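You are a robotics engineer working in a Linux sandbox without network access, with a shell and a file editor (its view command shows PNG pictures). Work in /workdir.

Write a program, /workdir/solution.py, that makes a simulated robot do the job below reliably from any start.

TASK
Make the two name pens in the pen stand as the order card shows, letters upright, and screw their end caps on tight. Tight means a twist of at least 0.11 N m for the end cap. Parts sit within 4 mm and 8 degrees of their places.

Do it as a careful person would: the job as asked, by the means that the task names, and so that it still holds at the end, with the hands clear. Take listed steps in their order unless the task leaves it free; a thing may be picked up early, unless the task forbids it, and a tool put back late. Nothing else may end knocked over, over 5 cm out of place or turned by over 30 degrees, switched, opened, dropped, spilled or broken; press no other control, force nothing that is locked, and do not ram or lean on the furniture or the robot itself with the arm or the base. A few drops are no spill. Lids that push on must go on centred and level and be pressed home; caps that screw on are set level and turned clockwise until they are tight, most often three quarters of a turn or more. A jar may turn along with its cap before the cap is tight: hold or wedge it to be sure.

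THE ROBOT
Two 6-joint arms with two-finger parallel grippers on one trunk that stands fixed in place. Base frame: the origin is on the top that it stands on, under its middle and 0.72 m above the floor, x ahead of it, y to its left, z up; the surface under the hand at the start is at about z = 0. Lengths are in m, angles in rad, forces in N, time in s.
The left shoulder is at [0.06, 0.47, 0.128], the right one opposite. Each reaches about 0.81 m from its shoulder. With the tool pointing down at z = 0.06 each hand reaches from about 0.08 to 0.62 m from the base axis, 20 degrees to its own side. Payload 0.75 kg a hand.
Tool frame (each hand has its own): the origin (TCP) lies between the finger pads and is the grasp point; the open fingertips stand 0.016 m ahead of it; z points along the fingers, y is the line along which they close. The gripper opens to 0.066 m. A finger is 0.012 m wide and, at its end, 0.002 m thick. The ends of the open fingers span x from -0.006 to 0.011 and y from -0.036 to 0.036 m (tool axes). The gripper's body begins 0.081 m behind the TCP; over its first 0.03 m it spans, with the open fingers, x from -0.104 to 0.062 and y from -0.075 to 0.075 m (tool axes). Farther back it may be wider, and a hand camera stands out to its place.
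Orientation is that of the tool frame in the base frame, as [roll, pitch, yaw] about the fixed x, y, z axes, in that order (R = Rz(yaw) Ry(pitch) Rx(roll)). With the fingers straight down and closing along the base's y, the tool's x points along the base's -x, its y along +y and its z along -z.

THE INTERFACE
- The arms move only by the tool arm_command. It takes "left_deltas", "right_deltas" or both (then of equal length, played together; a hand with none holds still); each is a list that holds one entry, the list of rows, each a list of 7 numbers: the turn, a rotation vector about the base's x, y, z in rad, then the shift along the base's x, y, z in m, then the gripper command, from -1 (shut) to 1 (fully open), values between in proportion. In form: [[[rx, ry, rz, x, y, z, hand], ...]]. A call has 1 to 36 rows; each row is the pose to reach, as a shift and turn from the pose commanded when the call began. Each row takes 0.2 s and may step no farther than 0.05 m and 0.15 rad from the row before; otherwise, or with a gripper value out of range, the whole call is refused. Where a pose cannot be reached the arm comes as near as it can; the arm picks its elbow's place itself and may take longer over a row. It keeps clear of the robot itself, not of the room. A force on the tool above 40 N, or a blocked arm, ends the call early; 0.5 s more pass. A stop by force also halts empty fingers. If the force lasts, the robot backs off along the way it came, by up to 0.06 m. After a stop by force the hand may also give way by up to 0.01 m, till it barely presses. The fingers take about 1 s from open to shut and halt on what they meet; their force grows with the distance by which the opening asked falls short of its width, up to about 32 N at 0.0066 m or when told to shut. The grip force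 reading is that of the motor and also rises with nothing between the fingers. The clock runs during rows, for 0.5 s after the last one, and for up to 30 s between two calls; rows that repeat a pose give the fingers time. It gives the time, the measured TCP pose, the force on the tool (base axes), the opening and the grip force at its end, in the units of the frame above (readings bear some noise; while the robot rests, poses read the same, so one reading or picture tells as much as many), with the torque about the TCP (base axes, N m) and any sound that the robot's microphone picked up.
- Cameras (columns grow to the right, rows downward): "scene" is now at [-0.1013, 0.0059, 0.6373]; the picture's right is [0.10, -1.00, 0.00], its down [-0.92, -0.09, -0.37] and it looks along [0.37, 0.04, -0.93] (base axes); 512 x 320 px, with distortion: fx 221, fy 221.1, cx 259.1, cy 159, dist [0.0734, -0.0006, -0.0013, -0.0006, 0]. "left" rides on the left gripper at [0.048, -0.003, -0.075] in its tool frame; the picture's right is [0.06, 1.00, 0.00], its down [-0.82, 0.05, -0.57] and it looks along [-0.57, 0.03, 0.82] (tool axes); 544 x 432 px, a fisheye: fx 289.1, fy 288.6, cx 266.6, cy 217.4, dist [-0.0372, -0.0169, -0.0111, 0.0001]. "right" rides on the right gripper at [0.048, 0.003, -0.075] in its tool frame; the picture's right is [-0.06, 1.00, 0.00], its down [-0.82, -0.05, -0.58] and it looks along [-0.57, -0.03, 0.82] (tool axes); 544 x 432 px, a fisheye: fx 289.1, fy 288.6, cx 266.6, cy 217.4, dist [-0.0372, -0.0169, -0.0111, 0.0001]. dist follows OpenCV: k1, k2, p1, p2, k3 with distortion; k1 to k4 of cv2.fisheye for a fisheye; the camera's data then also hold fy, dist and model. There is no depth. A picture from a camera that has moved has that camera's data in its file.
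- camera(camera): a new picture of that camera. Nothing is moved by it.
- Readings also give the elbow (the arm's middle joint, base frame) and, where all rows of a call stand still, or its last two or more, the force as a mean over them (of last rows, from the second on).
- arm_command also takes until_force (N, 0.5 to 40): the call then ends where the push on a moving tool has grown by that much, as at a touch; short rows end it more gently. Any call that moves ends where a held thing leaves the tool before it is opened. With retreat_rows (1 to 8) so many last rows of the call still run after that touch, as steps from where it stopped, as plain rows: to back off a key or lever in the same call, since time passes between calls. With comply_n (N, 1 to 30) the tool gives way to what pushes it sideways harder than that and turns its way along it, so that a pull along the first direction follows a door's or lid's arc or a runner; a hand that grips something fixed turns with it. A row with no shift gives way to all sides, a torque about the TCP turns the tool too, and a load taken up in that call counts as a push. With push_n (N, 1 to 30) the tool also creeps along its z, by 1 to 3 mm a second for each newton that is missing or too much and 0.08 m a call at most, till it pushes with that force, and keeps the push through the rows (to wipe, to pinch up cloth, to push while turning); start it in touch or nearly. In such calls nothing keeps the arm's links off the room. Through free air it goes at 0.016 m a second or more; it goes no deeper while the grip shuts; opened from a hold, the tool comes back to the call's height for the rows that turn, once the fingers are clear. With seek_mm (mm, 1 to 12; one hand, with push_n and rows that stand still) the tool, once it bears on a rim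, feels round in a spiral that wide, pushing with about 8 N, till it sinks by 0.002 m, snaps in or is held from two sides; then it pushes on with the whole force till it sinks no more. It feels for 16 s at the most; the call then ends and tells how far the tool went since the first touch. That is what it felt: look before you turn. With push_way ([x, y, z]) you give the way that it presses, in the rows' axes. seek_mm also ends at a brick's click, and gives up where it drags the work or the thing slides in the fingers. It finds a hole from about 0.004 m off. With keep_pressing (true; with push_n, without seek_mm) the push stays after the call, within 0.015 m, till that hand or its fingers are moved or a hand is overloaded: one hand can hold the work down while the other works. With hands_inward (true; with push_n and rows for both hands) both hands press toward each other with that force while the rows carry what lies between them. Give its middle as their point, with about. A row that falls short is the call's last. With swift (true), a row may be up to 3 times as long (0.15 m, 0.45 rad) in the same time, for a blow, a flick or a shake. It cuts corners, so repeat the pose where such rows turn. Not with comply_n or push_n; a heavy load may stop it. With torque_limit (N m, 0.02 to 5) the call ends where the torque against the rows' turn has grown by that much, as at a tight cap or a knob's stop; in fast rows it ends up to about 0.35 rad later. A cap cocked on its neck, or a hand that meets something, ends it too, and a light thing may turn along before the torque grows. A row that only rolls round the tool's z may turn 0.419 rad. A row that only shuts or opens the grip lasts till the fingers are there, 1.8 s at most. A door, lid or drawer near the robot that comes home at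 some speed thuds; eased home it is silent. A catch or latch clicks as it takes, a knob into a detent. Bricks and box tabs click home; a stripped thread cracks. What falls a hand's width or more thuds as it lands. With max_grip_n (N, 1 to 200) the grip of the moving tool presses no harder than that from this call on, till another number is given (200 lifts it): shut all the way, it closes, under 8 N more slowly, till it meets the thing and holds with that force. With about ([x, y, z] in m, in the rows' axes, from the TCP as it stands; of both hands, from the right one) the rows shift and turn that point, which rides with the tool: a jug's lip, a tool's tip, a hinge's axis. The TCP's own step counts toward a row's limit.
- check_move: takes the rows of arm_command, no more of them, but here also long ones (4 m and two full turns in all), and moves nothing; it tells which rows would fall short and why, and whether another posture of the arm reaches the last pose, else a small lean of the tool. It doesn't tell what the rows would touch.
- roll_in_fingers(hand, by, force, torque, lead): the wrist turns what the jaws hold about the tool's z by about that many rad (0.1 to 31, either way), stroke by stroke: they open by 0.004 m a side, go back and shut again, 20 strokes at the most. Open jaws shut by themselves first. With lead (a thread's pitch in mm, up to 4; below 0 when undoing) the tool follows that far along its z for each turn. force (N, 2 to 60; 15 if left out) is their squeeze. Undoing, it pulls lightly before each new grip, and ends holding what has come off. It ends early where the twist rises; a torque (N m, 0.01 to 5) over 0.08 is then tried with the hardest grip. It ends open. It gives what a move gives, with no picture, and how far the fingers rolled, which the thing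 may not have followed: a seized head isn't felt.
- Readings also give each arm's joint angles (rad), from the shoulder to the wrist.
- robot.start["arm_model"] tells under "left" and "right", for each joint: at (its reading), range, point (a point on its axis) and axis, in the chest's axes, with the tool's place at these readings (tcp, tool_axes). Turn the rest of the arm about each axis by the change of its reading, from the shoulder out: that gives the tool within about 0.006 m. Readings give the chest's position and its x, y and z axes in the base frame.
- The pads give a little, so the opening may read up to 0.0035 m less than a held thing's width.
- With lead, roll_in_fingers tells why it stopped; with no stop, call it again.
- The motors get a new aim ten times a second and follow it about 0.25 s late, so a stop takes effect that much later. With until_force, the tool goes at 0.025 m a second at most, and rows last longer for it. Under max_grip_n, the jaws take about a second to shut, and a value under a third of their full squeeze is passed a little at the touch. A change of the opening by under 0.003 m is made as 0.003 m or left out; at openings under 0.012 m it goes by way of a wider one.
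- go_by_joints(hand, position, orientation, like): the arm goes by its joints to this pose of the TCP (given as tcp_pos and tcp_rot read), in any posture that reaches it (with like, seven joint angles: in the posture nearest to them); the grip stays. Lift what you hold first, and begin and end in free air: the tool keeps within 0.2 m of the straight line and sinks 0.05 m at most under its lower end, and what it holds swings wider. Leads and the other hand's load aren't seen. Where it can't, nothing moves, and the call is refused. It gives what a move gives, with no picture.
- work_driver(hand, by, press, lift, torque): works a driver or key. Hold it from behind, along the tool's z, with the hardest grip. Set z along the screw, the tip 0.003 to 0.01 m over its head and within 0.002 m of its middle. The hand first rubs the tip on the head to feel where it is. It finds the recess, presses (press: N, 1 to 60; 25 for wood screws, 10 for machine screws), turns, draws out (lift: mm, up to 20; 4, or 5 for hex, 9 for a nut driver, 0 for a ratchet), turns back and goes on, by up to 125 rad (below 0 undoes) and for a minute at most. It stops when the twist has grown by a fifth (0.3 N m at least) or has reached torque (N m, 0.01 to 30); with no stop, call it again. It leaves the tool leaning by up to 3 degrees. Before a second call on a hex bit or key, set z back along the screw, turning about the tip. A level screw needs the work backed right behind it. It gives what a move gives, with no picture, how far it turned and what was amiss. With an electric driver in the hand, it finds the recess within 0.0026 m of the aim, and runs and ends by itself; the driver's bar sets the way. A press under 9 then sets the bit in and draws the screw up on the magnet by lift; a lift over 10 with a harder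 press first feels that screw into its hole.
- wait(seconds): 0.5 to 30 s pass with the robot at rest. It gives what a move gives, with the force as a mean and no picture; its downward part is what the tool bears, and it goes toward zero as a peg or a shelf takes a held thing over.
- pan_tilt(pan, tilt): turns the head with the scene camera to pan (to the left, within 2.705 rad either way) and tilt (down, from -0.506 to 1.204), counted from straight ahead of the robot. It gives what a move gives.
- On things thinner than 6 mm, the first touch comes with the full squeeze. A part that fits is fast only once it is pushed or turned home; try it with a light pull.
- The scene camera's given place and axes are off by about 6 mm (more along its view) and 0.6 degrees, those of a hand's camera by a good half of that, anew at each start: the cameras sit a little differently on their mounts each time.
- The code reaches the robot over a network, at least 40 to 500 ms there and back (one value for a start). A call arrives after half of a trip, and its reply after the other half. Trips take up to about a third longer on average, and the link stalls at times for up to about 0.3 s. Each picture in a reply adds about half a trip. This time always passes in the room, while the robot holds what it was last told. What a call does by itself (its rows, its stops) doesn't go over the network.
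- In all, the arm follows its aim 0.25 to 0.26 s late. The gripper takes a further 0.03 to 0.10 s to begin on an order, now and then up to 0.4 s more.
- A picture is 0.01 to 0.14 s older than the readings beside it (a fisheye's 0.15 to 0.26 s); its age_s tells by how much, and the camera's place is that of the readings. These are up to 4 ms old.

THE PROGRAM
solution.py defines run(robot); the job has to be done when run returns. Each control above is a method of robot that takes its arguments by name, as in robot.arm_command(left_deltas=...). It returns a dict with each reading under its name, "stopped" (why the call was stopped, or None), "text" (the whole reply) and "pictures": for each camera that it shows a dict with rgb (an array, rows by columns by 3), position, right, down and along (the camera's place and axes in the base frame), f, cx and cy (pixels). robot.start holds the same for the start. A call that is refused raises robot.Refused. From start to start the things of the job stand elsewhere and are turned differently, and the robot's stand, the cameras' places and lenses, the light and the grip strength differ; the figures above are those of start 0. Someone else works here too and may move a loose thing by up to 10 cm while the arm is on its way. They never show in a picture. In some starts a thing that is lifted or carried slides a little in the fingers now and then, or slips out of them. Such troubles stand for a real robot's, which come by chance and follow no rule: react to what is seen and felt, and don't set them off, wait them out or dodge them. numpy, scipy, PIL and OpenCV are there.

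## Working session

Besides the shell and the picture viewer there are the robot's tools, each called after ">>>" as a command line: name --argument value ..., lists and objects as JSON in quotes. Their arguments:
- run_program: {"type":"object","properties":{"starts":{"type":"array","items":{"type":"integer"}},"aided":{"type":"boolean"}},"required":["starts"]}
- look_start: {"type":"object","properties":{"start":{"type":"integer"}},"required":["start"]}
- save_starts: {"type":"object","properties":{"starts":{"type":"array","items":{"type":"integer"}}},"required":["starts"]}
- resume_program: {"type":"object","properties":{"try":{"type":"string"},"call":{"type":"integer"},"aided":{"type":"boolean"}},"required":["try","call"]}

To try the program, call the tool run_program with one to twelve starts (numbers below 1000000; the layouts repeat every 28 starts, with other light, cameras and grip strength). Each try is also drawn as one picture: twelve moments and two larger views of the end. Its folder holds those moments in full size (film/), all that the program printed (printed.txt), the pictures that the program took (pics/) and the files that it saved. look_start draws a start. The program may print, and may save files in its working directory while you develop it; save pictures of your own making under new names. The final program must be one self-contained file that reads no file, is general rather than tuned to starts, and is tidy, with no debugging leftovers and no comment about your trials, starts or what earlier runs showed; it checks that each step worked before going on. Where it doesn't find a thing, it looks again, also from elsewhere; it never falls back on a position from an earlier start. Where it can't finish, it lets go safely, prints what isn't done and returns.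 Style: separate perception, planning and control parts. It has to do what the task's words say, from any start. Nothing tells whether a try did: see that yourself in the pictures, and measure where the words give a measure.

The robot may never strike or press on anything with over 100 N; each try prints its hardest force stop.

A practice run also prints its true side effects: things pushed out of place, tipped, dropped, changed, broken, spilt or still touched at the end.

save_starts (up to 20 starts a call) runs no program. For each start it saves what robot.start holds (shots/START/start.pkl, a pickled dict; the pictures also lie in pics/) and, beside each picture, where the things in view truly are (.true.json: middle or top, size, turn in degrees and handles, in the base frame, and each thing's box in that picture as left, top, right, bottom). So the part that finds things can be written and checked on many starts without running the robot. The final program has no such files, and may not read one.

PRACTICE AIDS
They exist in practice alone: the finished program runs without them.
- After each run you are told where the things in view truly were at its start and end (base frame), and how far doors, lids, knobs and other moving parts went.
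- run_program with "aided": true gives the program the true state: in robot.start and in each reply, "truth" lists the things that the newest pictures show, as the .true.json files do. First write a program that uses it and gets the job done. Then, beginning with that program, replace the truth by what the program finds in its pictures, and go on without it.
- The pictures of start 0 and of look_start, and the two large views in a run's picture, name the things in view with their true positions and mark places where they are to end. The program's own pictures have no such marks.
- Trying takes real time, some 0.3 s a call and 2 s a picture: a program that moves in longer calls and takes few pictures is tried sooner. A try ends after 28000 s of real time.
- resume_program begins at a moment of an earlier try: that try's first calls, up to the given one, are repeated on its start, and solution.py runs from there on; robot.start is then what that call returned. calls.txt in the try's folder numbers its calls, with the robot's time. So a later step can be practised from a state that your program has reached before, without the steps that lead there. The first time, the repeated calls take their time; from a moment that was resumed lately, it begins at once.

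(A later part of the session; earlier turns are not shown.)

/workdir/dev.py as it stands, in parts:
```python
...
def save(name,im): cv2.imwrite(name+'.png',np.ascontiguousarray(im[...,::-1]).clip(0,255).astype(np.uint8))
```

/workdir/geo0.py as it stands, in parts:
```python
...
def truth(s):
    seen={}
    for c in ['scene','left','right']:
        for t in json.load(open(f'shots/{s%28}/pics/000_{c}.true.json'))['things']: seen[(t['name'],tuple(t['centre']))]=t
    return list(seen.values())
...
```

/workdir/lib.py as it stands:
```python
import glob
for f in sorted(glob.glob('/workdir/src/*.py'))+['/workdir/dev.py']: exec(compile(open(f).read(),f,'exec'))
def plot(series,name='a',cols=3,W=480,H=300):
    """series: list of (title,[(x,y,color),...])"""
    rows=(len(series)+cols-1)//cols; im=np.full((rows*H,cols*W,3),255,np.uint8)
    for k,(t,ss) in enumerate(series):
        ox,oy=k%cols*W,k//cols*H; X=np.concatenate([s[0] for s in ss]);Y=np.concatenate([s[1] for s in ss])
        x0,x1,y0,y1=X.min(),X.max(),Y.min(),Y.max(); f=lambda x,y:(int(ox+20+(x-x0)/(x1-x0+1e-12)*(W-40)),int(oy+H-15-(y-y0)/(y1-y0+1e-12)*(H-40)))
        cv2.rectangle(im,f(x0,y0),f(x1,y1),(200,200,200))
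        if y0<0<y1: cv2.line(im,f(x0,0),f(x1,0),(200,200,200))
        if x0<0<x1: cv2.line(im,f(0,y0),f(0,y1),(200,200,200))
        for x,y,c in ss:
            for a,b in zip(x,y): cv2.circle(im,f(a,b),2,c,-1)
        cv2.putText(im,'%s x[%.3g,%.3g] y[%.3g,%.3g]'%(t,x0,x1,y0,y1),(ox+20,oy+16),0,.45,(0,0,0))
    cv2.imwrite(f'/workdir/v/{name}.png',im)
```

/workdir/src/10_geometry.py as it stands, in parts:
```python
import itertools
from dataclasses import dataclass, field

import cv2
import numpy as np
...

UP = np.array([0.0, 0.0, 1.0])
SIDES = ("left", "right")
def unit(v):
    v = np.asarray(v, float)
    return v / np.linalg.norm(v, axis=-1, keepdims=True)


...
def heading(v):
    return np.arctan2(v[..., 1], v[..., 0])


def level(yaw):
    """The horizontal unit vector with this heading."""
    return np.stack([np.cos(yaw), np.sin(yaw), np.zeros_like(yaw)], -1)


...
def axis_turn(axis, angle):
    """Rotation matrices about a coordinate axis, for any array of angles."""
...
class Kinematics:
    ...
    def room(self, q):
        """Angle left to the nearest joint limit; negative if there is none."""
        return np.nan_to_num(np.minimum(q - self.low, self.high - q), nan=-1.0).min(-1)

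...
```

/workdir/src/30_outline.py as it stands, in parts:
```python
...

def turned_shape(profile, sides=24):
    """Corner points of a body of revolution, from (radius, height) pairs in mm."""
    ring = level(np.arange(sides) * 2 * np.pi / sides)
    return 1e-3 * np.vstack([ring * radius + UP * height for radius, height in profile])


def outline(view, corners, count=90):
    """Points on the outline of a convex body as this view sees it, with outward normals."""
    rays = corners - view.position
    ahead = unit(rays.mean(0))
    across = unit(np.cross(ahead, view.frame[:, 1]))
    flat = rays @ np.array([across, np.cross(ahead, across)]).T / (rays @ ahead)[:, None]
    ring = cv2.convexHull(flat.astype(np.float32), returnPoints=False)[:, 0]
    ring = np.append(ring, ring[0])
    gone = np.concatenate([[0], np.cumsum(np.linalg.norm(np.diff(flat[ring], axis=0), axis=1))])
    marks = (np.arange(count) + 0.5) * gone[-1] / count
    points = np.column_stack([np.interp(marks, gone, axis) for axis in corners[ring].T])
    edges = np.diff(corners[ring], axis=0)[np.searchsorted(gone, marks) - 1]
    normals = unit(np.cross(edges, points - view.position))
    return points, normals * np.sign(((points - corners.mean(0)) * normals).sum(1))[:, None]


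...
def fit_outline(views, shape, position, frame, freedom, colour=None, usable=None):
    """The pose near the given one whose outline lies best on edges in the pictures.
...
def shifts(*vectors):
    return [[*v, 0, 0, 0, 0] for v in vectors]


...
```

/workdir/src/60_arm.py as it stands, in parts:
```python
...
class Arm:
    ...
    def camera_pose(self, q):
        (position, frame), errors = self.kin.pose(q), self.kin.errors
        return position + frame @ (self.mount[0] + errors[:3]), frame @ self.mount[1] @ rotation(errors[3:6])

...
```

```bash
cd /workdir; cat > src/20_camera.py <<'EOF'


# ============================================================================
# Perception
# ============================================================================

WOOD = np.array([190.0, 160.0, 110.0])


class View:
    """A picture with its lens and its place in the room; gain makes the table's colour WOOD."""

    def __init__(self, data, gain=1.0, arm=None, q=None):
        self.rgb = (np.asarray(data["rgb"])[..., :3] * gain).astype(np.float32)
        self.focal = np.array([data["f"], data.get("fy", data["f"])])
        self.middle = np.array([data["cx"], data["cy"]])
        self.dist = np.array(data.get("dist", np.zeros(5)), float)
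        self.fisheye = data.get("model") == "fisheye"
        self.position, self.frame = given_place(data)
        self.arm, self.q = arm, q
        self.update()

    def update(self):
        """Take over the newest calibration of the arm that carries the camera."""
        if self.arm is not None:
            self.position, self.frame = self.arm.camera_pose(self.q)

    def pixels(self, local):
        """Pixels of points given in the camera's axes."""
        x, y, z, k = local[..., 0], local[..., 1], local[..., 2], self.dist
        if self.fisheye:
            across = np.maximum(np.hypot(x, y), 1e-12)
            angle = np.arctan2(across, z)
            t = np.minimum(angle, 1.15) ** 2
            scale = angle * (1 + t * (k[0] + t * (k[1] + t * (k[2] + t * k[3])))) / across
            x, y = x * scale, y * scale
        else:
            a, b = x / np.maximum(z, 1e-3), y / np.maximum(z, 1e-3)
            r = np.minimum(a * a + b * b, 4.0)
            scale = 1 + r * (k[0] + r * (k[1] + r * k[4]))
            x = a * scale + 2 * k[2] * a * b + k[3] * (r + 2 * a * a)
            y = b * scale + 2 * k[3] * a * b + k[2] * (r + 2 * b * b)
        return np.stack([x, y], -1) * self.focal + self.middle

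    def directions(self, pixels):
        """Inverse of pixels: unit vectors in the camera's axes."""
        aim = (np.asarray(pixels, float) - self.middle) / self.focal
        flat = aim.copy()
        for _ in range(16):
            if self.fisheye:
                angle = np.linalg.norm(flat, axis=-1, keepdims=True)
                local = np.concatenate([flat * np.sinc(angle / np.pi), np.cos(angle)], -1)
            else:
                local = np.concatenate([flat, np.ones_like(flat[..., :1])], -1)
            flat += 0.7 * (aim - (self.pixels(local) - self.middle) / self.focal)
        return unit(local)

    def project(self, points):
        return self.pixels((np.asarray(points) - self.position) @ self.frame)

    def at_height(self, directions, z):
        """Where lines of sight, given in the camera's axes, come down to this height."""
        rays = directions @ self.frame.T
        return self.position + rays * (z - self.position[2]) / np.minimum(rays[..., 2:], -1e-3)

    def pixel_size(self, point):
        return np.linalg.norm(point - self.position, axis=-1) / self.focal[0]

    def holds(self, pixels, border):
        inside = ((pixels > border) & (pixels < np.array(self.rgb.shape[1::-1]) - border)).all(-1)
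        return inside & (np.linalg.norm(pixels - self.middle, axis=-1) < (self.focal[0] - border if self.fisheye else np.inf))

    def frames(self, points, border=6):
        return self.holds(self.project(points), border)

    def sample(self, points):
        """The colours at a grid of points in the room."""
        pixels = self.project(points).astype(np.float32)
        return cv2.remap(self.rgb, pixels[..., 0], pixels[..., 1], cv2.INTER_CUBIC, borderMode=cv2.BORDER_REPLICATE)

    @cached_property
    def spots(self):
        return find_spots(self)


def given_place(picture):
    axes = np.array([picture["right"], picture["down"], picture["along"]]).T
    return np.array(picture["position"], float), Rotation.from_matrix(axes).as_matrix()


def grid(centre, down, right, rows, columns):
    """Points centre + rows * down + columns * right, laid out as a picture."""
    return centre + np.multiply.outer(rows, down)[:, None] + np.multiply.outer(columns, right)


def white_balance(picture):
    view = View(picture)
    table = grid(np.zeros(3), X, Y, np.linspace(0, 0.5, 40), np.linspace(-0.5, 0.5, 70))
    colours = view.sample(table)[view.frames(table)]
    red, green, blue = colours.T
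    wood = colours[(red > 0.97 * green) & (green > 1.08 * blue) & (red > 80)]
    return WOOD / np.median(wood, 0) if len(wood) > 20 else np.ones(3)
EOF
cat > src/25_parts.py <<'EOF'


# ---- The parts, and how they look


def tones(rgb):
    """Brightness, greenness and blueness on a log scale; all are zero for bare wood."""
    logs = np.log((np.maximum(rgb, 0) + 10) / (WOOD + 10))
    return logs.mean(-1), logs[..., 1] - logs[..., 0], logs[..., 2] - logs[..., 0]


def colour_range(light=(-9, 9), green=(-9, 9), blue=(-9, 9)):
    """A function that tells, from 0 to 1, whether colours lie within these tones."""
    def likeness(rgb):
        inside = [np.minimum(tone - low, high - tone) for tone, (low, high) in zip(tones(rgb), (light, green, blue))]
        return np.clip(0.5 + np.min(inside, 0) / 0.16, 0, 1)
    return likeness


def turned_shape(profile, sides=24):
    """Corner points of a body of revolution, from (radius, height) pairs in mm."""
    ring = level(np.arange(sides) * 2 * np.pi / sides)
    return 1e-3 * np.vstack([ring * radius + UP * height for radius, height in profile])


def round_bead_shape(radius, height):
    return turned_shape([(np.sqrt(radius ** 2 - z ** 2), z) for z in np.linspace(-height / 2, height / 2, 11)])


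@dataclass(frozen=True, eq=False)
class Kind:
    """A sort of part. Its frame lies in the middle of what is gripped, z up along the hole or rod."""
    name: str
    width: float
    height: float
    shape: np.ndarray
    colour: object
    lengths: tuple    # least and greatest extents of its patch of colour in a picture
    breadths: tuple


WHITE = colour_range(light=(-0.45, 9), green=(-0.05, 0.35), blue=(0.22, 0.72))
GREY = colour_range(light=(-1.0, 9), green=(-0.05, 0.35), blue=(0.17, 0.68))
DARK = colour_range(light=(-9, -0.75))
BARREL = turned_shape([(5.9, -32), (5.9, 32)])

CUBE = Kind("letter bead", 0.015, 0.015, 0.0075 * np.array(list(itertools.product((-1, 1), repeat=3))),
            WHITE, (0.0135, 0.029), (0.011, 0.024))
PINK = Kind("pink bead", 0.018, 0.014, round_bead_shape(9, 14),
            colour_range(light=(-0.8, 9), green=(-0.9, -0.14), blue=(-0.02, 0.45)), (0.013, 0.024), (0.010, 0.022))
YELLOW = Kind("yellow bead", 0.026, 0.022, round_bead_shape(13, 22),
              colour_range(light=(-1.3, 9), green=(-0.1, 0.25), blue=(-9, -0.45)), (0.019, 0.033), (0.016, 0.031))
CAP = Kind("end cap", 0.014, 0.014, turned_shape([(7, -7), (7, 3), (6.4, 5), (5, 6.4), (3, 7)]),
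           GREY, (0.006, 0.0165), (0.004, 0.014))
TEAL = Kind("teal pen", 0.011, 0.064, BARREL, colour_range(green=(0.42, 9), blue=(0.4, 9)), (0.042, 0.078), (0.006, 0.02))
PURPLE = Kind("purple pen", 0.011, 0.064, BARREL, colour_range(light=(-1.2, 9), green=(-9, -0.02), blue=(0.48, 9)),
              (0.042, 0.078), (0.006, 0.02))
PENS = (TEAL, PURPLE)
KINDS = (CUBE, PINK, YELLOW, CAP, TEAL, PURPLE)

# What the order card shows on each pen, from the barrel up; a letter stands for its bead.
ORDER = {TEAL: [*"ELBBEP", PINK], PURPLE: [YELLOW, *"TOOS", YELLOW]}


def resting_height(kind):
    return (kind.width if kind in PENS else kind.height) / 2


@dataclass
class Spot:
    """A patch of a part's colour, in the camera's axes; sizes are angles."""
    kind: Kind
    direction: np.ndarray
    length: float
    breadth: float
    long_way: np.ndarray


def find_spots(view):
    smooth = cv2.GaussianBlur(view.rgb, (0, 0), 0.6)
    spots = []
    for kind in KINDS:
        mask = (kind.colour(smooth) > 0.5).astype(np.uint8)
        mask = cv2.morphologyEx(mask, cv2.MORPH_OPEN, np.ones((2, 2), np.uint8), anchor=(0, 0)) & mask if kind is None else mask
        for contour in cv2.findContours(mask, cv2.RETR_LIST, cv2.CHAIN_APPROX_SIMPLE)[0]:
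            if not 0.5 <= -cv2.contourArea(contour, oriented=True) < 20000:
                continue
            corners = (cv2.convexHull(contour) + [[0.5, 0], [0, 0.5], [-0.5, 0], [0, -0.5]]).reshape(-1, 2)
            if not view.holds(corners, 2).all():
                continue
            rays = view.directions(corners)
            ahead = unit(rays.mean(0))
            across = unit(np.cross(Y, ahead))
            axes = np.array([across, np.cross(ahead, across)])
            hull = cv2.convexHull((1000 * rays @ axes.T / (rays @ ahead)[:, None]).astype(np.float32))
            m = cv2.moments(hull)
            spreads, ways = np.linalg.eigh(np.array([[m["mu20"], m["mu11"]], [m["mu11"], m["mu02"]]]) / m["m00"])
            breadth, length = np.sqrt(14 * spreads) / 1000
            middle = np.array([m["m10"], m["m01"]]) / m["m00"] / 1000
            spots.append(Spot(kind, unit(ahead + middle @ axes), length, breadth, ways[:, 1] @ axes))
    return spots


def sightings(view, slack=0.0):
    """(spot, place on the table) for the spots that have the size of their kind there."""
    found = []
    for spot in view.spots:
        kind = spot.kind
        place = view.at_height(spot.direction, 0.013 if kind is CAP else resting_height(kind))
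        distance = np.linalg.norm(place - view.position)
        loose = 1 + slack + 50 * view.pixel_size(place)
        if distance < 1.0 and all(low / loose < size * distance < high * loose for size, (low, high)
                                  in ((spot.length, kind.lengths), (spot.breadth, kind.breadths))):
            found.append((spot, place))
    return found
EOF
python3 - <<'EOF'
import re
p='/workdir/src/10_geometry.py'; s=open(p).read()
s=s.replace("from dataclasses import dataclass, field\n","from dataclasses import dataclass, field\nfrom functools import cached_property\n").replace("UP = np.array([0.0, 0.0, 1.0])","X, Y, UP = np.eye(3)")
open(p,'w').write(s)
p='/workdir/src/30_outline.py'; s=open(p).read()
i=s.index('def turned_shape'); j=s.index('def outline'); s=s[:i]+s[j:]; open(p,'w').write(s)
EOF
cat > t_spots.py <<'EOF'
from lib import *
import json,geo0,sys,collections
NAME={'letter bead':CUBE,'pink round bead':PINK,'yellow round bead':YELLOW,'end cap':CAP,'teal pen':TEAL,'purple pen':PURPLE}
st_=collections.defaultdict(list); fp=collections.Counter(); ims=[]
for s in range(28):
    st=pickle.load(open(f'shots/{s}/start.pkl','rb')); p=st['pictures']['scene']; v=View(p,white_balance(p)); t0=time.time(); S=sightings(v); dt=time.time()-t0
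    T=[t for t in json.load(open(f'shots/{s}/pics/000_scene.true.json'))['things']]; used=set()
    S=[(sp,pl) for sp,pl in S if -.12<pl[0]<.56 and abs(pl[1])<.62]
    for t in T:
        k=NAME[t['name']]; c=np.array(t['centre'])
        d=[(np.linalg.norm((pl-c)[:2]),i) for i,(sp,pl) in enumerate(S) if sp.kind is k]
        if d and min(d)[0]<(.08 if k in PENS else .022): sp,pl=S[min(d)[1]]; r=np.linalg.norm(pl-v.position); st_[k.name].append((sp.length*r,sp.breadth*r))
        else: print(s,'missed',k.name,c)
    for sp,pl in S:
        if not any(np.linalg.norm((pl-t['centre'])[:2])<(.08 if sp.kind in PENS else .022) for t in geo0.truth(s)): fp[sp.kind.name]+=1
    if s in (4,5,17,21,3,9):
        im=v.rgb.clip(0,255).astype(np.uint8); im=cv2.resize(im,None,fx=1.3,fy=1.3)
        for sp,pl in S: cv2.circle(im,tuple((v.project(pl)*1.3).astype(int)),9 if sp.kind is not CAP else 5,{CUBE:(0,0,255),CAP:(255,0,0)}.get(sp.kind,(0,255,0)),1)
        ims.append(im)
for k,a in st_.items(): a=np.array(a)*1e3; print(k,len(a),np.percentile(a,[0,5,50,95,100],axis=0).T.round(1).tolist())
print(fp,dt); save('v/a',np.vstack([np.hstack(ims[:3]),np.hstack(ims[3:])]))
EOF
python3 t_spots.py
```

```text
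0 missed letter bead [0.133 0.189 0.008]
0 missed letter bead [0.295 0.088 0.008]
0 missed letter bead [0.323 0.271 0.008]
1 missed letter bead [0.187 0.24  0.008]
1 missed purple pen [ 0.349 -0.314  0.006]
3 missed letter bead [0.324 0.288 0.008]
4 missed letter bead [0.313 0.354 0.008]
4 missed letter bead [0.182 0.334 0.008]
4 missed end cap [ 0.164 -0.065  0.007]
5 missed letter bead [0.245 0.177 0.008]
5 missed letter bead [0.184 0.285 0.008]
5 missed purple pen [ 0.291 -0.23   0.006]
5 missed letter bead [0.361 0.165 0.008]
5 missed end cap [ 0.14  -0.008  0.007]
7 missed letter bead [0.375 0.207 0.008]
7 missed letter bead [0.198 0.241 0.008]
7 missed purple pen [ 0.388 -0.241  0.006]
7 missed letter bead [0.269 0.393 0.008]
7 missed end cap [ 0.25  -0.071  0.007]
8 missed letter bead [0.32  0.339 0.008]
8 missed pink bead [0.062 0.163 0.007]
8 missed purple pen [ 0.351 -0.273  0.006]
8 missed yellow bead [ 0.086 -0.139  0.011]
8 missed letter bead [0.219 0.353 0.008]
8 missed yellow bead [ 0.192 -0.264  0.011]
10 missed letter bead [0.342 0.193 0.008]
10 missed letter bead [0.189 0.317 0.008]
11 missed letter bead [0.148 0.27  0.008]
11 missed letter bead [0.304 0.3   0.008]
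11 missed purple pen [ 0.327 -0.087  0.006]
11 missed end cap [ 0.219 -0.272  0.007]
12 missed letter bead [0.262 0.228 0.008]
12 missed letter bead [0.263 0.37  0.008]
12 missed letter bead [0.354 0.291 0.008]
12 missed purple pen [ 0.446 -0.171  0.006]
12 missed end cap [0.222 0.045 0.007]
13 missed letter bead [0.369 0.302 0.008]
13 missed purple pen [ 0.363 -0.11   0.006]
14 missed letter bead [0.288 0.301 0.008]
14 missed purple pen [ 0.367 -0.307  0.006]
15 missed letter bead [0.133 0.23  0.008]
15 missed letter bead [0.196 0.274 0.008]
15 missed letter bead [0.263 0.308 0.008]
15 missed pink bead [0.046 0.118 0.007]
15 missed yellow bead [ 0.042 -0.107  0.011]
15 missed yellow bead [ 0.07  -0.171  0.011]
16 missed letter bead [0.227 0.307 0.008]
16 missed letter bead [0.35  0.359 0.008]
16 missed letter bead [0.264 0.353 0.008]
16 missed letter bead [0.19  0.32  0.008]
16 missed letter bead [0.382 0.153 0.008]
16 missed purple pen [ 0.354 -0.085  0.006]
16 missed letter bead [0.244 0.396 0.008]
16 missed letter bead [0.366 0.097 0.008]
17 missed letter bead [0.247 0.17  0.008]
17 missed purple pen [ 0.319 -0.269  0.006]
17 missed letter bead [0.283 0.267 0.008]
17 missed end cap [0.136 0.005 0.007]
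18 missed purple pen [ 0.405 -0.353  0.006]
18 missed end cap [ 0.199 -0.154  0.007]
20 missed purple pen [ 0.366 -0.39   0.006]
20 missed end cap [ 0.212 -0.303  0.007]
21 missed letter bead [0.378 0.402 0.008]
21 missed letter bead [0.192 0.398 0.008]
21 missed letter bead [0.328 0.312 0.008]
21 missed purple pen [ 0.407 -0.11   0.006]
21 missed letter bead [0.296 0.404 0.008]
21 missed letter bead [0.18  0.275 0.008]
21 missed end cap [ 0.207 -0.08   0.007]
22 missed purple pen [ 0.34  -0.188  0.006]
22 missed letter bead [0.282 0.375 0.008]
24 missed letter bead [0.281 0.411 0.008]
24 missed letter bead [0.381 0.261 0.008]
24 missed purple pen [ 0.432 -0.169  0.006]
25 missed letter bead [0.281 0.107 0.008]
26 missed letter bead [0.137 0.079 0.008]
26 missed letter bead [0.126 0.272 0.008]
27 missed pink bead [ 0.323 -0.125  0.007]
27 missed purple pen [ 0.354 -0.281  0.006]
teal pen 28 [[43.7, 45.7, 52.6, 57.4, 58.5], [7.8, 8.6, 12.5, 14.3, 14.8]]
letter bead 233 [[12.1, 15.0, 17.9, 26.4, 30.3], [9.6, 13.0, 16.3, 22.7, 26.0]]
pink bead 25 [[11.5, 14.7, 16.2, 18.2, 18.5], [8.7, 11.1, 13.5, 15.6, 16.0]]
purple pen 12 [[37.1, 39.1, 48.1, 55.5, 55.7], [6.5, 6.6, 7.9, 9.5, 10.5]]
yellow bead 52 [[16.8, 18.5, 22.6, 25.0, 25.4], [15.1, 16.3, 20.7, 22.4, 23.7]]
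end cap 19 [[6.1, 6.1, 8.7, 11.3, 11.5], [4.2, 4.7, 6.6, 9.7, 9.9]]
Counter({'end cap': 206, 'pink bead': 63, 'letter bead': 53, 'purple pen': 11, 'teal pen': 9, 'yellow bead': 4}) 0.09768342971801758
```

View /workdir/v/a.png

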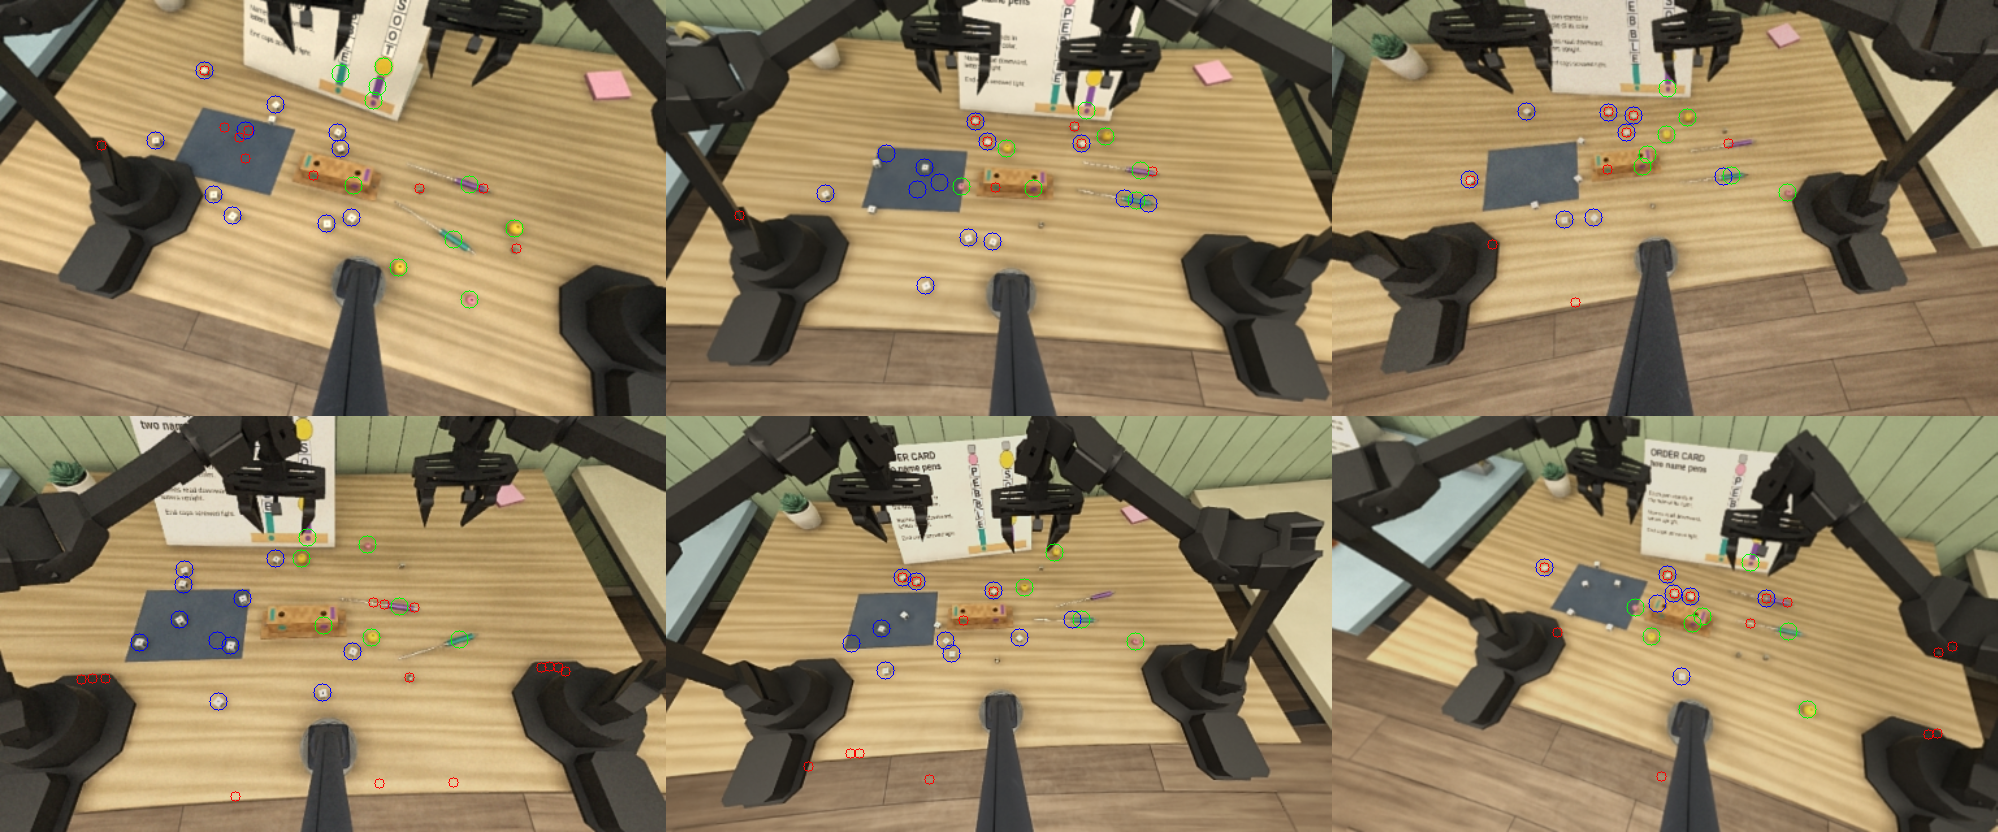

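```bash
cd /workdir; cat > t_tone.py <<'EOF'
from lib import *
import json,collections
D=collections.defaultdict(list); P=[]
for s in range(28):
    st=pickle.load(open(f'shots/{s}/start.pkl','rb'))
    for cam in ('scene','left','right'):
        p=st['pictures'][cam]; v=View(p,white_balance(p)); T=np.stack(tones(cv2.GaussianBlur(v.rgb,(0,0),.6)),-1); c='S' if cam=='scene' else 'H'
        g=grid(np.zeros(3),X,Y,np.linspace(.12,.42,60),np.linspace(0,.45,60)); t=np.stack(tones(v.sample(g)[v.frames(g)]),-1); m=t[(t[:,2]>.5)&(t[:,0]>-1.1)]
        if len(m)>200: D[c+' mat'].append(np.median(m,0))
        w=t[(t[:,2]<.25)&(t[:,0]>-.5)&(t[:,2]>-.2)]
        if len(w)>200: D[c+' wood hi'].append(np.percentile(w,95,axis=0)); D[c+' wood lo'].append(np.percentile(w,5,axis=0))
        for th in json.load(open(f'shots/{s}/pics/000_{cam}.true.json'))['things']:
            b=th.get('box')
            if not b or not v.holds(np.array([b[:2],b[2:]]),5).all(): continue
            a=T[b[1]:b[3]+1,b[0]:b[2]+1].reshape(-1,3); n=th['name']
            key={'letter bead':a[:,0]+a[:,2]*.5,'pink round bead':-a[:,1],'yellow round bead':-a[:,2],'end cap':a[:,2],'teal pen':a[:,1],'purple pen':a[:,2]-2*a[:,1]}[n]
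            k=max(2,int(len(a)*(.03 if 'pen' in n or 'cap' in n else .12))); D[c+' '+n].append(a[np.argsort(-key)[:k]].mean(0))
for k in sorted(D): print(k,len(D[k]),np.percentile(D[k],[3,50,97],axis=0).T.round(2).tolist())
EOF
python3 t_tone.py
```

```text
H end cap 4 [[0.28, 0.34, 0.43], [0.11, 0.12, 0.14], [0.37, 0.39, 0.44]]
H letter bead 271 [[0.23, 0.39, 0.46], [0.1, 0.14, 0.18], [0.34, 0.4, 0.49]]
H mat 43 [[-0.52, -0.46, -0.32], [0.21, 0.25, 0.27], [0.56, 0.65, 0.7]]
H pink round bead 26 [[-0.33, -0.19, -0.1], [-0.4, -0.36, -0.31], [-0.02, 0.02, 0.09]]
H purple pen 36 [[-0.42, -0.26, -0.14], [-0.31, -0.28, 0.05], [0.26, 0.6, 0.64]]
H teal pen 20 [[-0.49, -0.39, -0.32], [0.64, 1.06, 1.14], [0.82, 1.27, 1.35]]
H wood hi 54 [[0.07, 0.13, 0.18], [0.01, 0.03, 0.05], [0.06, 0.1, 0.13]]
H wood lo 54 [[-0.25, -0.19, -0.09], [-0.09, -0.07, -0.01], [-0.18, -0.13, -0.05]]
H yellow round bead 43 [[-0.48, -0.34, -0.28], [-0.09, -0.05, -0.03], [-1.04, -0.96, -0.87]]
S end cap 23 [[-0.15, 0.05, 0.27], [0.04, 0.08, 0.12], [0.12, 0.25, 0.36]]
S letter bead 279 [[0.22, 0.33, 0.43], [0.1, 0.13, 0.17], [0.31, 0.39, 0.48]]
S mat 28 [[-0.53, -0.46, -0.42], [0.23, 0.25, 0.26], [0.61, 0.65, 0.69]]
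S pink round bead 24 [[-0.19, -0.06, 0.07], [-0.3, -0.24, -0.15], [0.0, 0.07, 0.17]]
S purple pen 28 [[-0.34, -0.2, -0.1], [-0.22, -0.14, -0.09], [0.4, 0.46, 0.52]]
S teal pen 28 [[-0.39, -0.21, -0.12], [0.51, 0.62, 0.8], [0.69, 0.82, 1.0]]
S wood hi 28 [[0.1, 0.14, 0.17], [0.02, 0.03, 0.06], [0.07, 0.1, 0.16]]
S wood lo 28 [[-0.2, -0.16, -0.13], [-0.05, -0.03, -0.02], [-0.09, -0.08, -0.06]]
S yellow round bead 56 [[-0.32, -0.14, -0.02], [-0.05, -0.01, 0.04], [-0.81, -0.7, -0.55]]
```

```bash
cd /workdir; python3 - <<'EOF'
p='/workdir/src/25_parts.py'; s=open(p).read()
i=s.index('WHITE = '); j=s.index('BARREL =')
s=s[:i]+'''WHITE = colour_range(light=(-0.5, 9), green=(0.0, 0.32), blue=(0.23, 0.54))
GREY = colour_range(light=(-0.9, 9), green=(0.0, 0.32), blue=(0.18, 0.54))
DARK = colour_range(light=(-9, -0.75))
BARE_WOOD = colour_range(light=(-0.75, 0.4), green=(-0.14, 0.14), blue=(-0.3, 0.22))
MAT = colour_range(light=(-1.0, -0.15), green=(0.1, 0.4), blue=(0.48, 0.9))
'''+s[j:]
s=s.replace("colour_range(light=(-0.8, 9), green=(-0.9, -0.14), blue=(-0.02, 0.45))","colour_range(light=(-1.2, 9), green=(-0.9, -0.17), blue=(-0.22, 0.3))")
s=s.replace("green=(-0.1, 0.25), blue=(-9, -0.45)","green=(-0.2, 0.2), blue=(-9, -0.45)")
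s=s.replace("colour_range(green=(0.42, 9), blue=(0.4, 9))","colour_range(green=(0.42, 9), blue=(0.45, 9))")
s=s.replace("green=(-9, -0.02), blue=(0.48, 9)","green=(-9, -0.03), blue=(0.28, 9)")
s=s.replace("""        mask = cv2.morphologyEx(mask, cv2.MORPH_OPEN, np.ones((2, 2), np.uint8), anchor=(0, 0)) & mask if kind is None else mask
""","""        if kind is CUBE:
            bright = (tones(smooth)[0] > 0.1).astype(np.uint8)
            mask &= cv2.dilate(bright, np.ones((31, 31), np.uint8)) & (bright | cv2.morphologyEx(mask, cv2.MORPH_OPEN, np.ones((3, 3), np.uint8)))
""")
s=s.replace("""    long_way: np.ndarray
""","""    long_way: np.ndarray
    on_table: float    # the share of its surroundings that is bare table
""")
s=s.replace("    spots = []\n","    table, spots = np.maximum(BARE_WOOD(smooth), MAT(smooth)), []\n")
s=s.replace("""            spots.append(Spot(kind, unit(ahead + middle @ axes), length, breadth, ways[:, 1] @ axes))
""","""            ring = middle + (level(np.arange(24) / 24 * 2 * np.pi)[:, :2] * (0.5 * np.array([breadth, length]) + 0.5 * breadth + 0.008)) @ ways.T
            around = ndimage.map_coordinates(table, view.pixels(ahead + ring @ axes).T[::-1], order=0, mode="nearest")
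            spots.append(Spot(kind, unit(ahead + middle @ axes), length, breadth, ways[:, 1] @ axes, around.mean()))
""")
s=s.replace("if distance < 1.0 and all(","if distance < 1.0 and spot.on_table > (0.7 if kind is CAP else 0.4) and all(")
open(p,'w').write(s)
EOF
python3 t_spots.py | awk '/missed/{a[$3]++; if($3!="end")l=l" "$1":"$3; next}{print} END{for(k in a)print k,a[k]; print l}'
```

```text
teal pen 28 [[43.7, 45.7, 52.6, 57.4, 58.5], [7.8, 8.6, 12.5, 14.3, 14.8]]
letter bead 269 [[11.8, 14.4, 17.8, 25.1, 28.1], [9.5, 11.7, 16.0, 21.4, 23.9]]
pink bead 24 [[11.5, 12.9, 14.9, 16.6, 17.1], [10.5, 10.9, 13.1, 14.7, 16.0]]
purple pen 28 [[40.7, 46.6, 56.5, 61.2, 62.7], [11.5, 12.9, 14.4, 15.7, 15.8]]
yellow bead 52 [[16.8, 18.5, 22.6, 25.0, 25.4], [15.1, 16.3, 20.8, 22.6, 23.7]]
end cap 18 [[5.3, 6.0, 7.7, 10.3, 11.1], [4.1, 4.6, 6.6, 9.1, 9.4]]
Counter({'end cap': 67, 'pink bead': 54, 'letter bead': 29}) 0.1308610439300537
end 10
yellow 4
pink 4
letter 11
 8:letter 8:pink 8:yellow 8:yellow 15:pink 15:yellow 15:yellow 16:letter 16:letter 16:letter 16:letter 16:letter 16:letter 18:letter 20:pink 20:letter 21:pink 27:letter 27:letter
```

View /workdir/v/a.png

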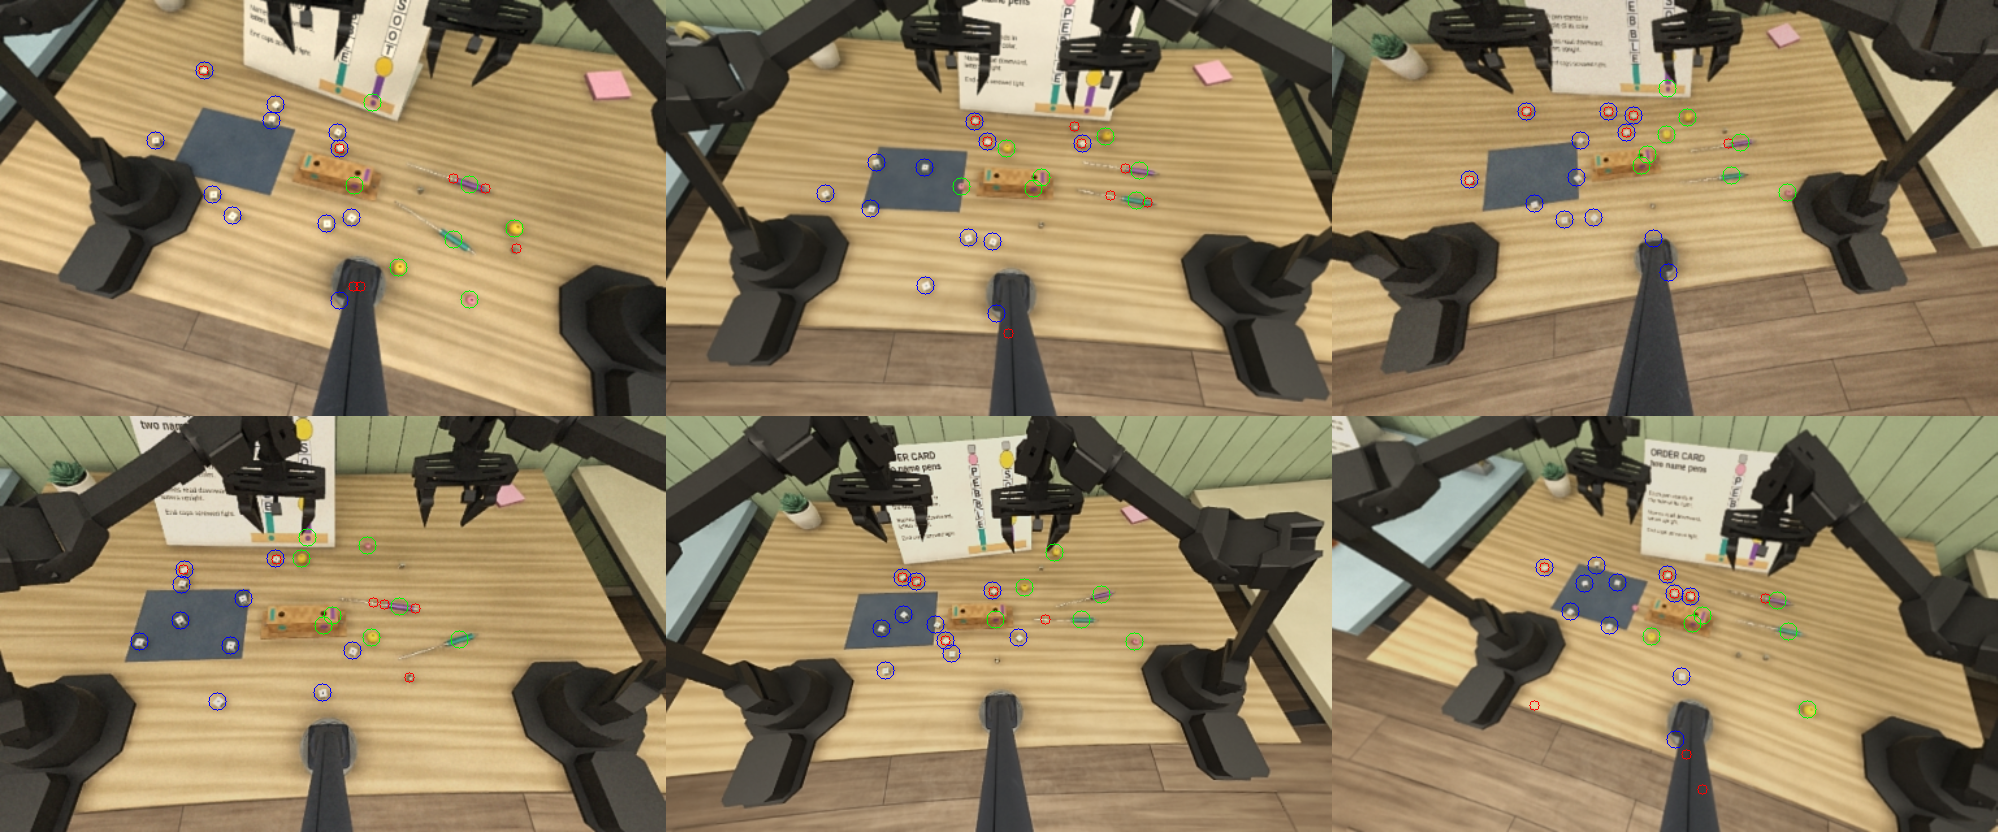

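```bash
cd /workdir; cat > t_top.py <<'EOF'
from lib import *
import geo0
ims=[]
for s in (5,9):
    st=pickle.load(open(f'shots/{s}/start.pkl','rb')); p=st['pictures']['scene']; v=View(p,white_balance(p))
    im=v.sample(grid(np.zeros(3),X,Y,np.arange(.8,-.25,-.0015),np.arange(.75,-.75,-.0015))).clip(0,255).astype(np.uint8)
    f=lambda x,y:(int((.75-y)/.0015),int((.8-x)/.0015))
    for x in np.arange(-.2,.8,.1):
        for y in np.arange(-.7,.71,.1): cv2.circle(im,f(x,y),2,(255,0,0),-1)
    for y in (.47,-.47): cv2.circle(im,f(.06,y),int(.1/.0015),(0,255,0),1)
    cv2.circle(im,f(0,0),int(.05/.0015),(0,255,0),1); ims.append(im)
save('v/a',np.hstack(ims))
for s in range(28):
    for t in geo0.truth(s):
        c=np.array(t['centre']); d=min(np.hypot(c[0]-.06,abs(c[1])-.47),9)
        if d<.17 or np.hypot(*c[:2])<.125: print(s,t['name'],c[:2],'base %.3f post %.3f'%(d,np.hypot(*c[:2])),end=' | ')
print(); print(np.array([t['centre'][:2] for s in range(28) for t in geo0.truth(s) if 'cap' in t['name']]).T)
EOF
python3 t_top.py
```

```text
1 letter bead [0.112 0.019] base 0.454 post 0.114 | 1 letter bead [ 0.092 -0.041] base 0.430 post 0.101 | 3 letter bead [0.197 0.517] base 0.145 post 0.553 | 3 letter bead [0.106 0.342] base 0.136 post 0.358 | 3 yellow round bead [ 0.055 -0.071] base 0.399 post 0.090 | 4 letter bead [0.116 0.044] base 0.430 post 0.124 | 4 letter bead [0.216 0.448] base 0.158 post 0.497 | 5 pink round bead [ 0.123 -0.364] base 0.123 post 0.384 | 7 letter bead [0.163 0.395] base 0.127 post 0.427 | 7 yellow round bead [ 0.064 -0.06 ] base 0.410 post 0.088 | 8 letter bead [0.102 0.049] base 0.423 post 0.113 | 8 letter bead [ 0.082 -0.024] base 0.447 post 0.085 | 9 letter bead [0.105 0.009] base 0.463 post 0.105 | 11 yellow round bead [ 0.032 -0.102] base 0.369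 post 0.107 | 11 letter bead [0.06 0.06] base 0.410 post 0.085 | 12 letter bead [0.099 0.024] base 0.448 post 0.102 | 14 letter bead [ 0.065 -0.099] base 0.371 post 0.118 | 14 letter bead [0.094 0.021] base 0.450 post 0.096 | 15 yellow round bead [ 0.042 -0.107] base 0.363 post 0.115 | 15 letter bead [-0.015  0.079] base 0.398 post 0.080 | 15 letter bead [0.072 0.057] base 0.413 post 0.092 | 16 pink round bead [ 0.178 -0.363] base 0.159 post 0.404 | 16 letter bead [0.096 0.041] base 0.431 post 0.104 | 17 pink round bead [ 0.175 -0.373] base 0.150 post 0.412 | 21 letter bead [0.103 0.045] base 0.427 post 0.112 | 21 letter bead [0.192 0.398] base 0.150 post 0.442 | 23 letter bead [0.197 0.526] base 0.148 post 0.562 | 24 yellow round bead [0.067 0.065] base 0.405 post 0.093 | 25 letter bead [0.001 0.085] base 0.389 post 0.085 | 25 letter bead [ 0.028 -0.092] base 0.379 post 0.096 | 25 letter bead [ 0.097 -0.021] base 0.451 post 0.099 | 26 letter bead [0.033 0.106] base 0.365 post 0.111 | 26 letter bead [0.087 0.346] base 0.127 post 0.357 | 27 end cap [ 0.131 -0.359] base 0.132 post 0.382 | 
[[ 0.039  0.088  0.105  0.152  0.164  0.14   0.065  0.25   0.03   0.135  0.137  0.219  0.222  0.03   0.084  0.176  0.144  0.136  0.199  0.071  0.212  0.207  0.117  0.087  0.192  0.114  0.167  0.131]
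 [-0.21  -0.252 -0.269 -0.286 -0.065 -0.008 -0.111 -0.071 -0.233 -0.17  -0.196 -0.272  0.045 -0.188 -0.206 -0.162  0.14   0.005 -0.154 -0.22  -0.303 -0.08  -0.116  0.114 -0.175 -0.25  -0.251 -0.359]]
```

View /workdir/v/a.png

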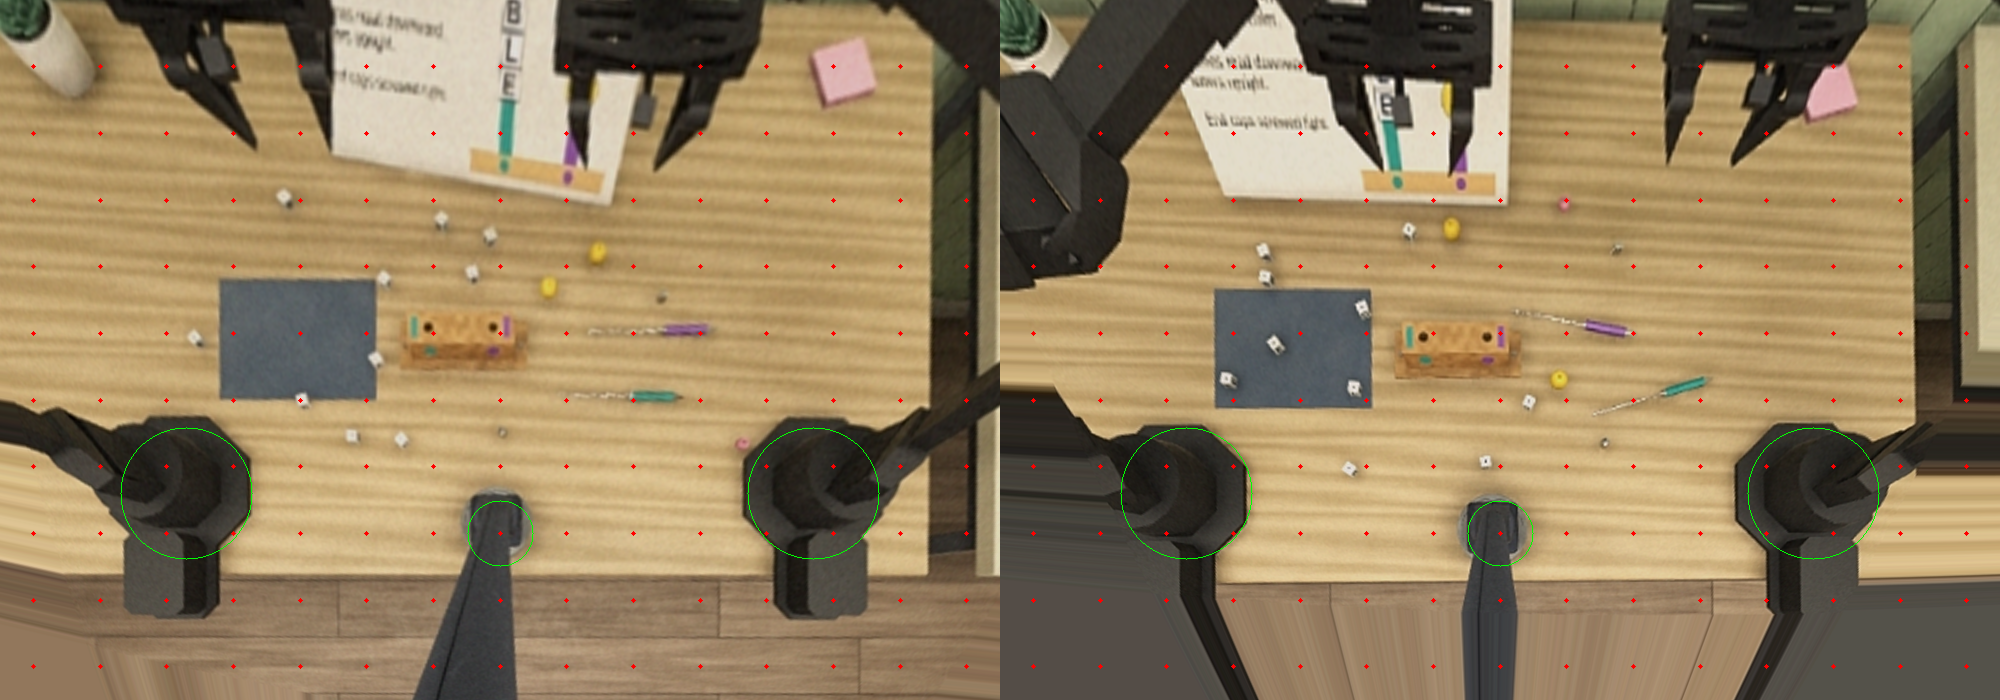

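```bash
cd /workdir; cat > src/35_room.py <<'EOF'


# ---- The stand and the order card

STAND_TOP = 0.043
HOLE = turned_shape([(6.9, 0)])


def find_stand(view):
    """Rough middles of the two holes, by matching the stand's top in a view from above."""
    step, best = 0.002, (0.3, None)
    xs, ys = np.arange(0.05, 0.5, step), np.arange(-0.4, 0.4, step)
    top = view.sample(grid(UP * STAND_TOP, X, Y, xs, ys))
    offsets = grid(np.zeros(3), X, Y, np.arange(-14, 15) * step, np.arange(-40, 41) * step)
    for yaw in np.radians(np.arange(-40, 41, 2)):
        across, along, _ = np.moveaxis(offsets @ axis_turn(2, yaw), -1, 0)
        model = np.full(offsets.shape, (190, 135, 75), np.float32)
        model[np.hypot(abs(along) - 0.045, across) < 0.007] = 40, 25, 10
        model[(abs(along - 0.064) < 0.004) & (abs(across) < 0.015)] = 50, 160, 145
        model[(abs(along + 0.064) < 0.004) & (abs(across) < 0.015)] = 135, 70, 150
        _, score, _, (column, row) = cv2.minMaxLoc(cv2.matchTemplate(top, cv2.GaussianBlur(model, (0, 0), 1), cv2.TM_CCOEFF_NORMED))
        if score > best[0]:
            middle, half = np.array([xs[row + 14], ys[column + 40], STAND_TOP]), 0.045 * level(yaw + np.pi / 2)
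            best = score, {TEAL: middle + half, PURPLE: middle - half}
    return best[1]


def refine_hole(views, hole, reach=0.004):
    return fit_outline(views, HOLE, hole, np.eye(3), shifts(X * reach, Y * reach), DARK).position


def find_card(view):
    """The two ends of the line along which the card's face meets the table."""
    step = 0.004
    corner = np.array([0.3, -0.6, 0.0])
    table = grid(corner, X, Y, np.arange(0, 0.5, step), np.arange(0, 1.3, step))
    colours = view.sample(table)
    paper = (WHITE(colours) > 0.5) & (tones(colours)[0] > -0.15) & view.frames(table, 1)
    labels, count = ndimage.label(ndimage.binary_opening(paper, np.ones((4, 4))))
    sizes = np.bincount(labels.ravel())[1:]
    if count == 0 or sizes.max() < 400:
        return None
    hull = cv2.convexHull(np.argwhere(labels == sizes.argmax() + 1).astype(np.int32))
    ring = cv2.approxPolyDP(hull, 2.0, True)[:, 0]
    ends = corner + step * np.pad(np.stack([ring, np.roll(ring, 1, 0)], 1), ((0, 0), (0, 0), (0, 1)))
    front = [pair for pair in ends if pair[:, 0].min() < ends[..., 0].min() + 0.012]
    edge = max(front, key=lambda pair: abs(pair[0, 1] - pair[1, 1]) - abs(pair[0, 0] - pair[1, 0]))
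    return edge[np.argsort(edge[:, 1])]
EOF
cat > t_room.py <<'EOF'
from lib import *
ims=[]
for s in range(28):
    st=pickle.load(open(f'shots/{s}/start.pkl','rb')); p=st['pictures']['scene']; v=View(p,white_balance(p))
    h=find_stand(v); e=find_card(v); d=e[1]-e[0]; print(s,h[TEAL][:2],'%.0f'%np.degrees(heading(h[TEAL]-h[PURPLE])),e[:,:2].ravel(),'%.3f %.0f'%(np.linalg.norm(d),np.degrees(heading(d))),end=' | ' if s%2==0 else '\n')
EOF
python3 t_room.py
```

```text
0 [0.2276 0.001 ] 88 [ 0.46  -0.16   0.456  0.092] 0.252 91 | 1 [0.2764 0.049 ] 92 [0.464 0.168 0.444 0.356] 0.189 96
2 [0.272 0.043] 90 [ 0.528 -0.148  0.524  0.12 ] 0.268 91 | 3 [0.218 0.147] 90 [0.404 0.004 0.472 0.156] 0.167 66
4 [0.274 0.041] 90 [ 0.508 -0.044  0.516  0.156] 0.200 88 | 5 [0.284 0.101] 90 [ 0.56  -0.092  0.536  0.072] 0.166 98
6 [ 0.276 -0.049] 90 [ 0.456 -0.244  0.544 -0.112] 0.159 56 | 7 [0.276 0.103] 90 [0.528 0.056 0.548 0.26 ] 0.205 84
8 [0.22  0.039] 90 [0.44  0.04  0.464 0.252] 0.213 84 | 9 [0.27  0.109] 90 [0.504 0.208 0.516 0.416] 0.208 87
10 [0.262 0.045] 90 [ 0.492 -0.2    0.516  0.052] 0.253 85 | 11 [0.224 0.201] 90 [0.444 0.14  0.428 0.344] 0.205 94
12 [0.276 0.153] 90 [0.496 0.268 0.516 0.468] 0.201 84 | 13 [0.28  0.139] 90 [ 0.572 -0.044  0.504  0.104] 0.163 115
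14 [0.264 0.057] 90 [0.492 0.116 0.5   0.324] 0.208 88 | 15 [0.218 0.095] 90 [0.404 0.108 0.404 0.312] 0.204 90
16 [0.286 0.105] 90 [ 0.536 -0.056  0.528  0.112] 0.168 93 | 17 [0.27  0.093] 90 [0.5   0.104 0.484 0.292] 0.189 95
18 [ 0.266 -0.059] 90 [0.472 0.036 0.472 0.236] 0.200 90 | 19 [0.268 0.147] 90 [ 0.524 -0.16   0.564  0.06 ] 0.224 80
20 [ 0.27  -0.057] 90 [ 0.552 -0.344  0.556 -0.196] 0.148 88 | 21 [0.28  0.153] 90 [0.5   0.092 0.48  0.272] 0.181 96
22 [0.272 0.141] 90 [ 0.496 -0.028  0.552  0.124] 0.162 70 | 23 [0.276 0.159] 90 [0.504 0.064 0.492 0.272] 0.208 93
24 [0.274 0.149] 90 [0.504 0.028 0.484 0.228] 0.201 96 | 25 [ 0.182 -0.011] 90 [ 0.42  -0.252  0.436  0.   ] 0.253 86
26 [ 0.226 -0.001] 90 [0.456 0.084 0.452 0.288] 0.204 91 | 27 [0.28  0.003] 90 [ 0.608 -0.16   0.54  -0.016] 0.159 115
```

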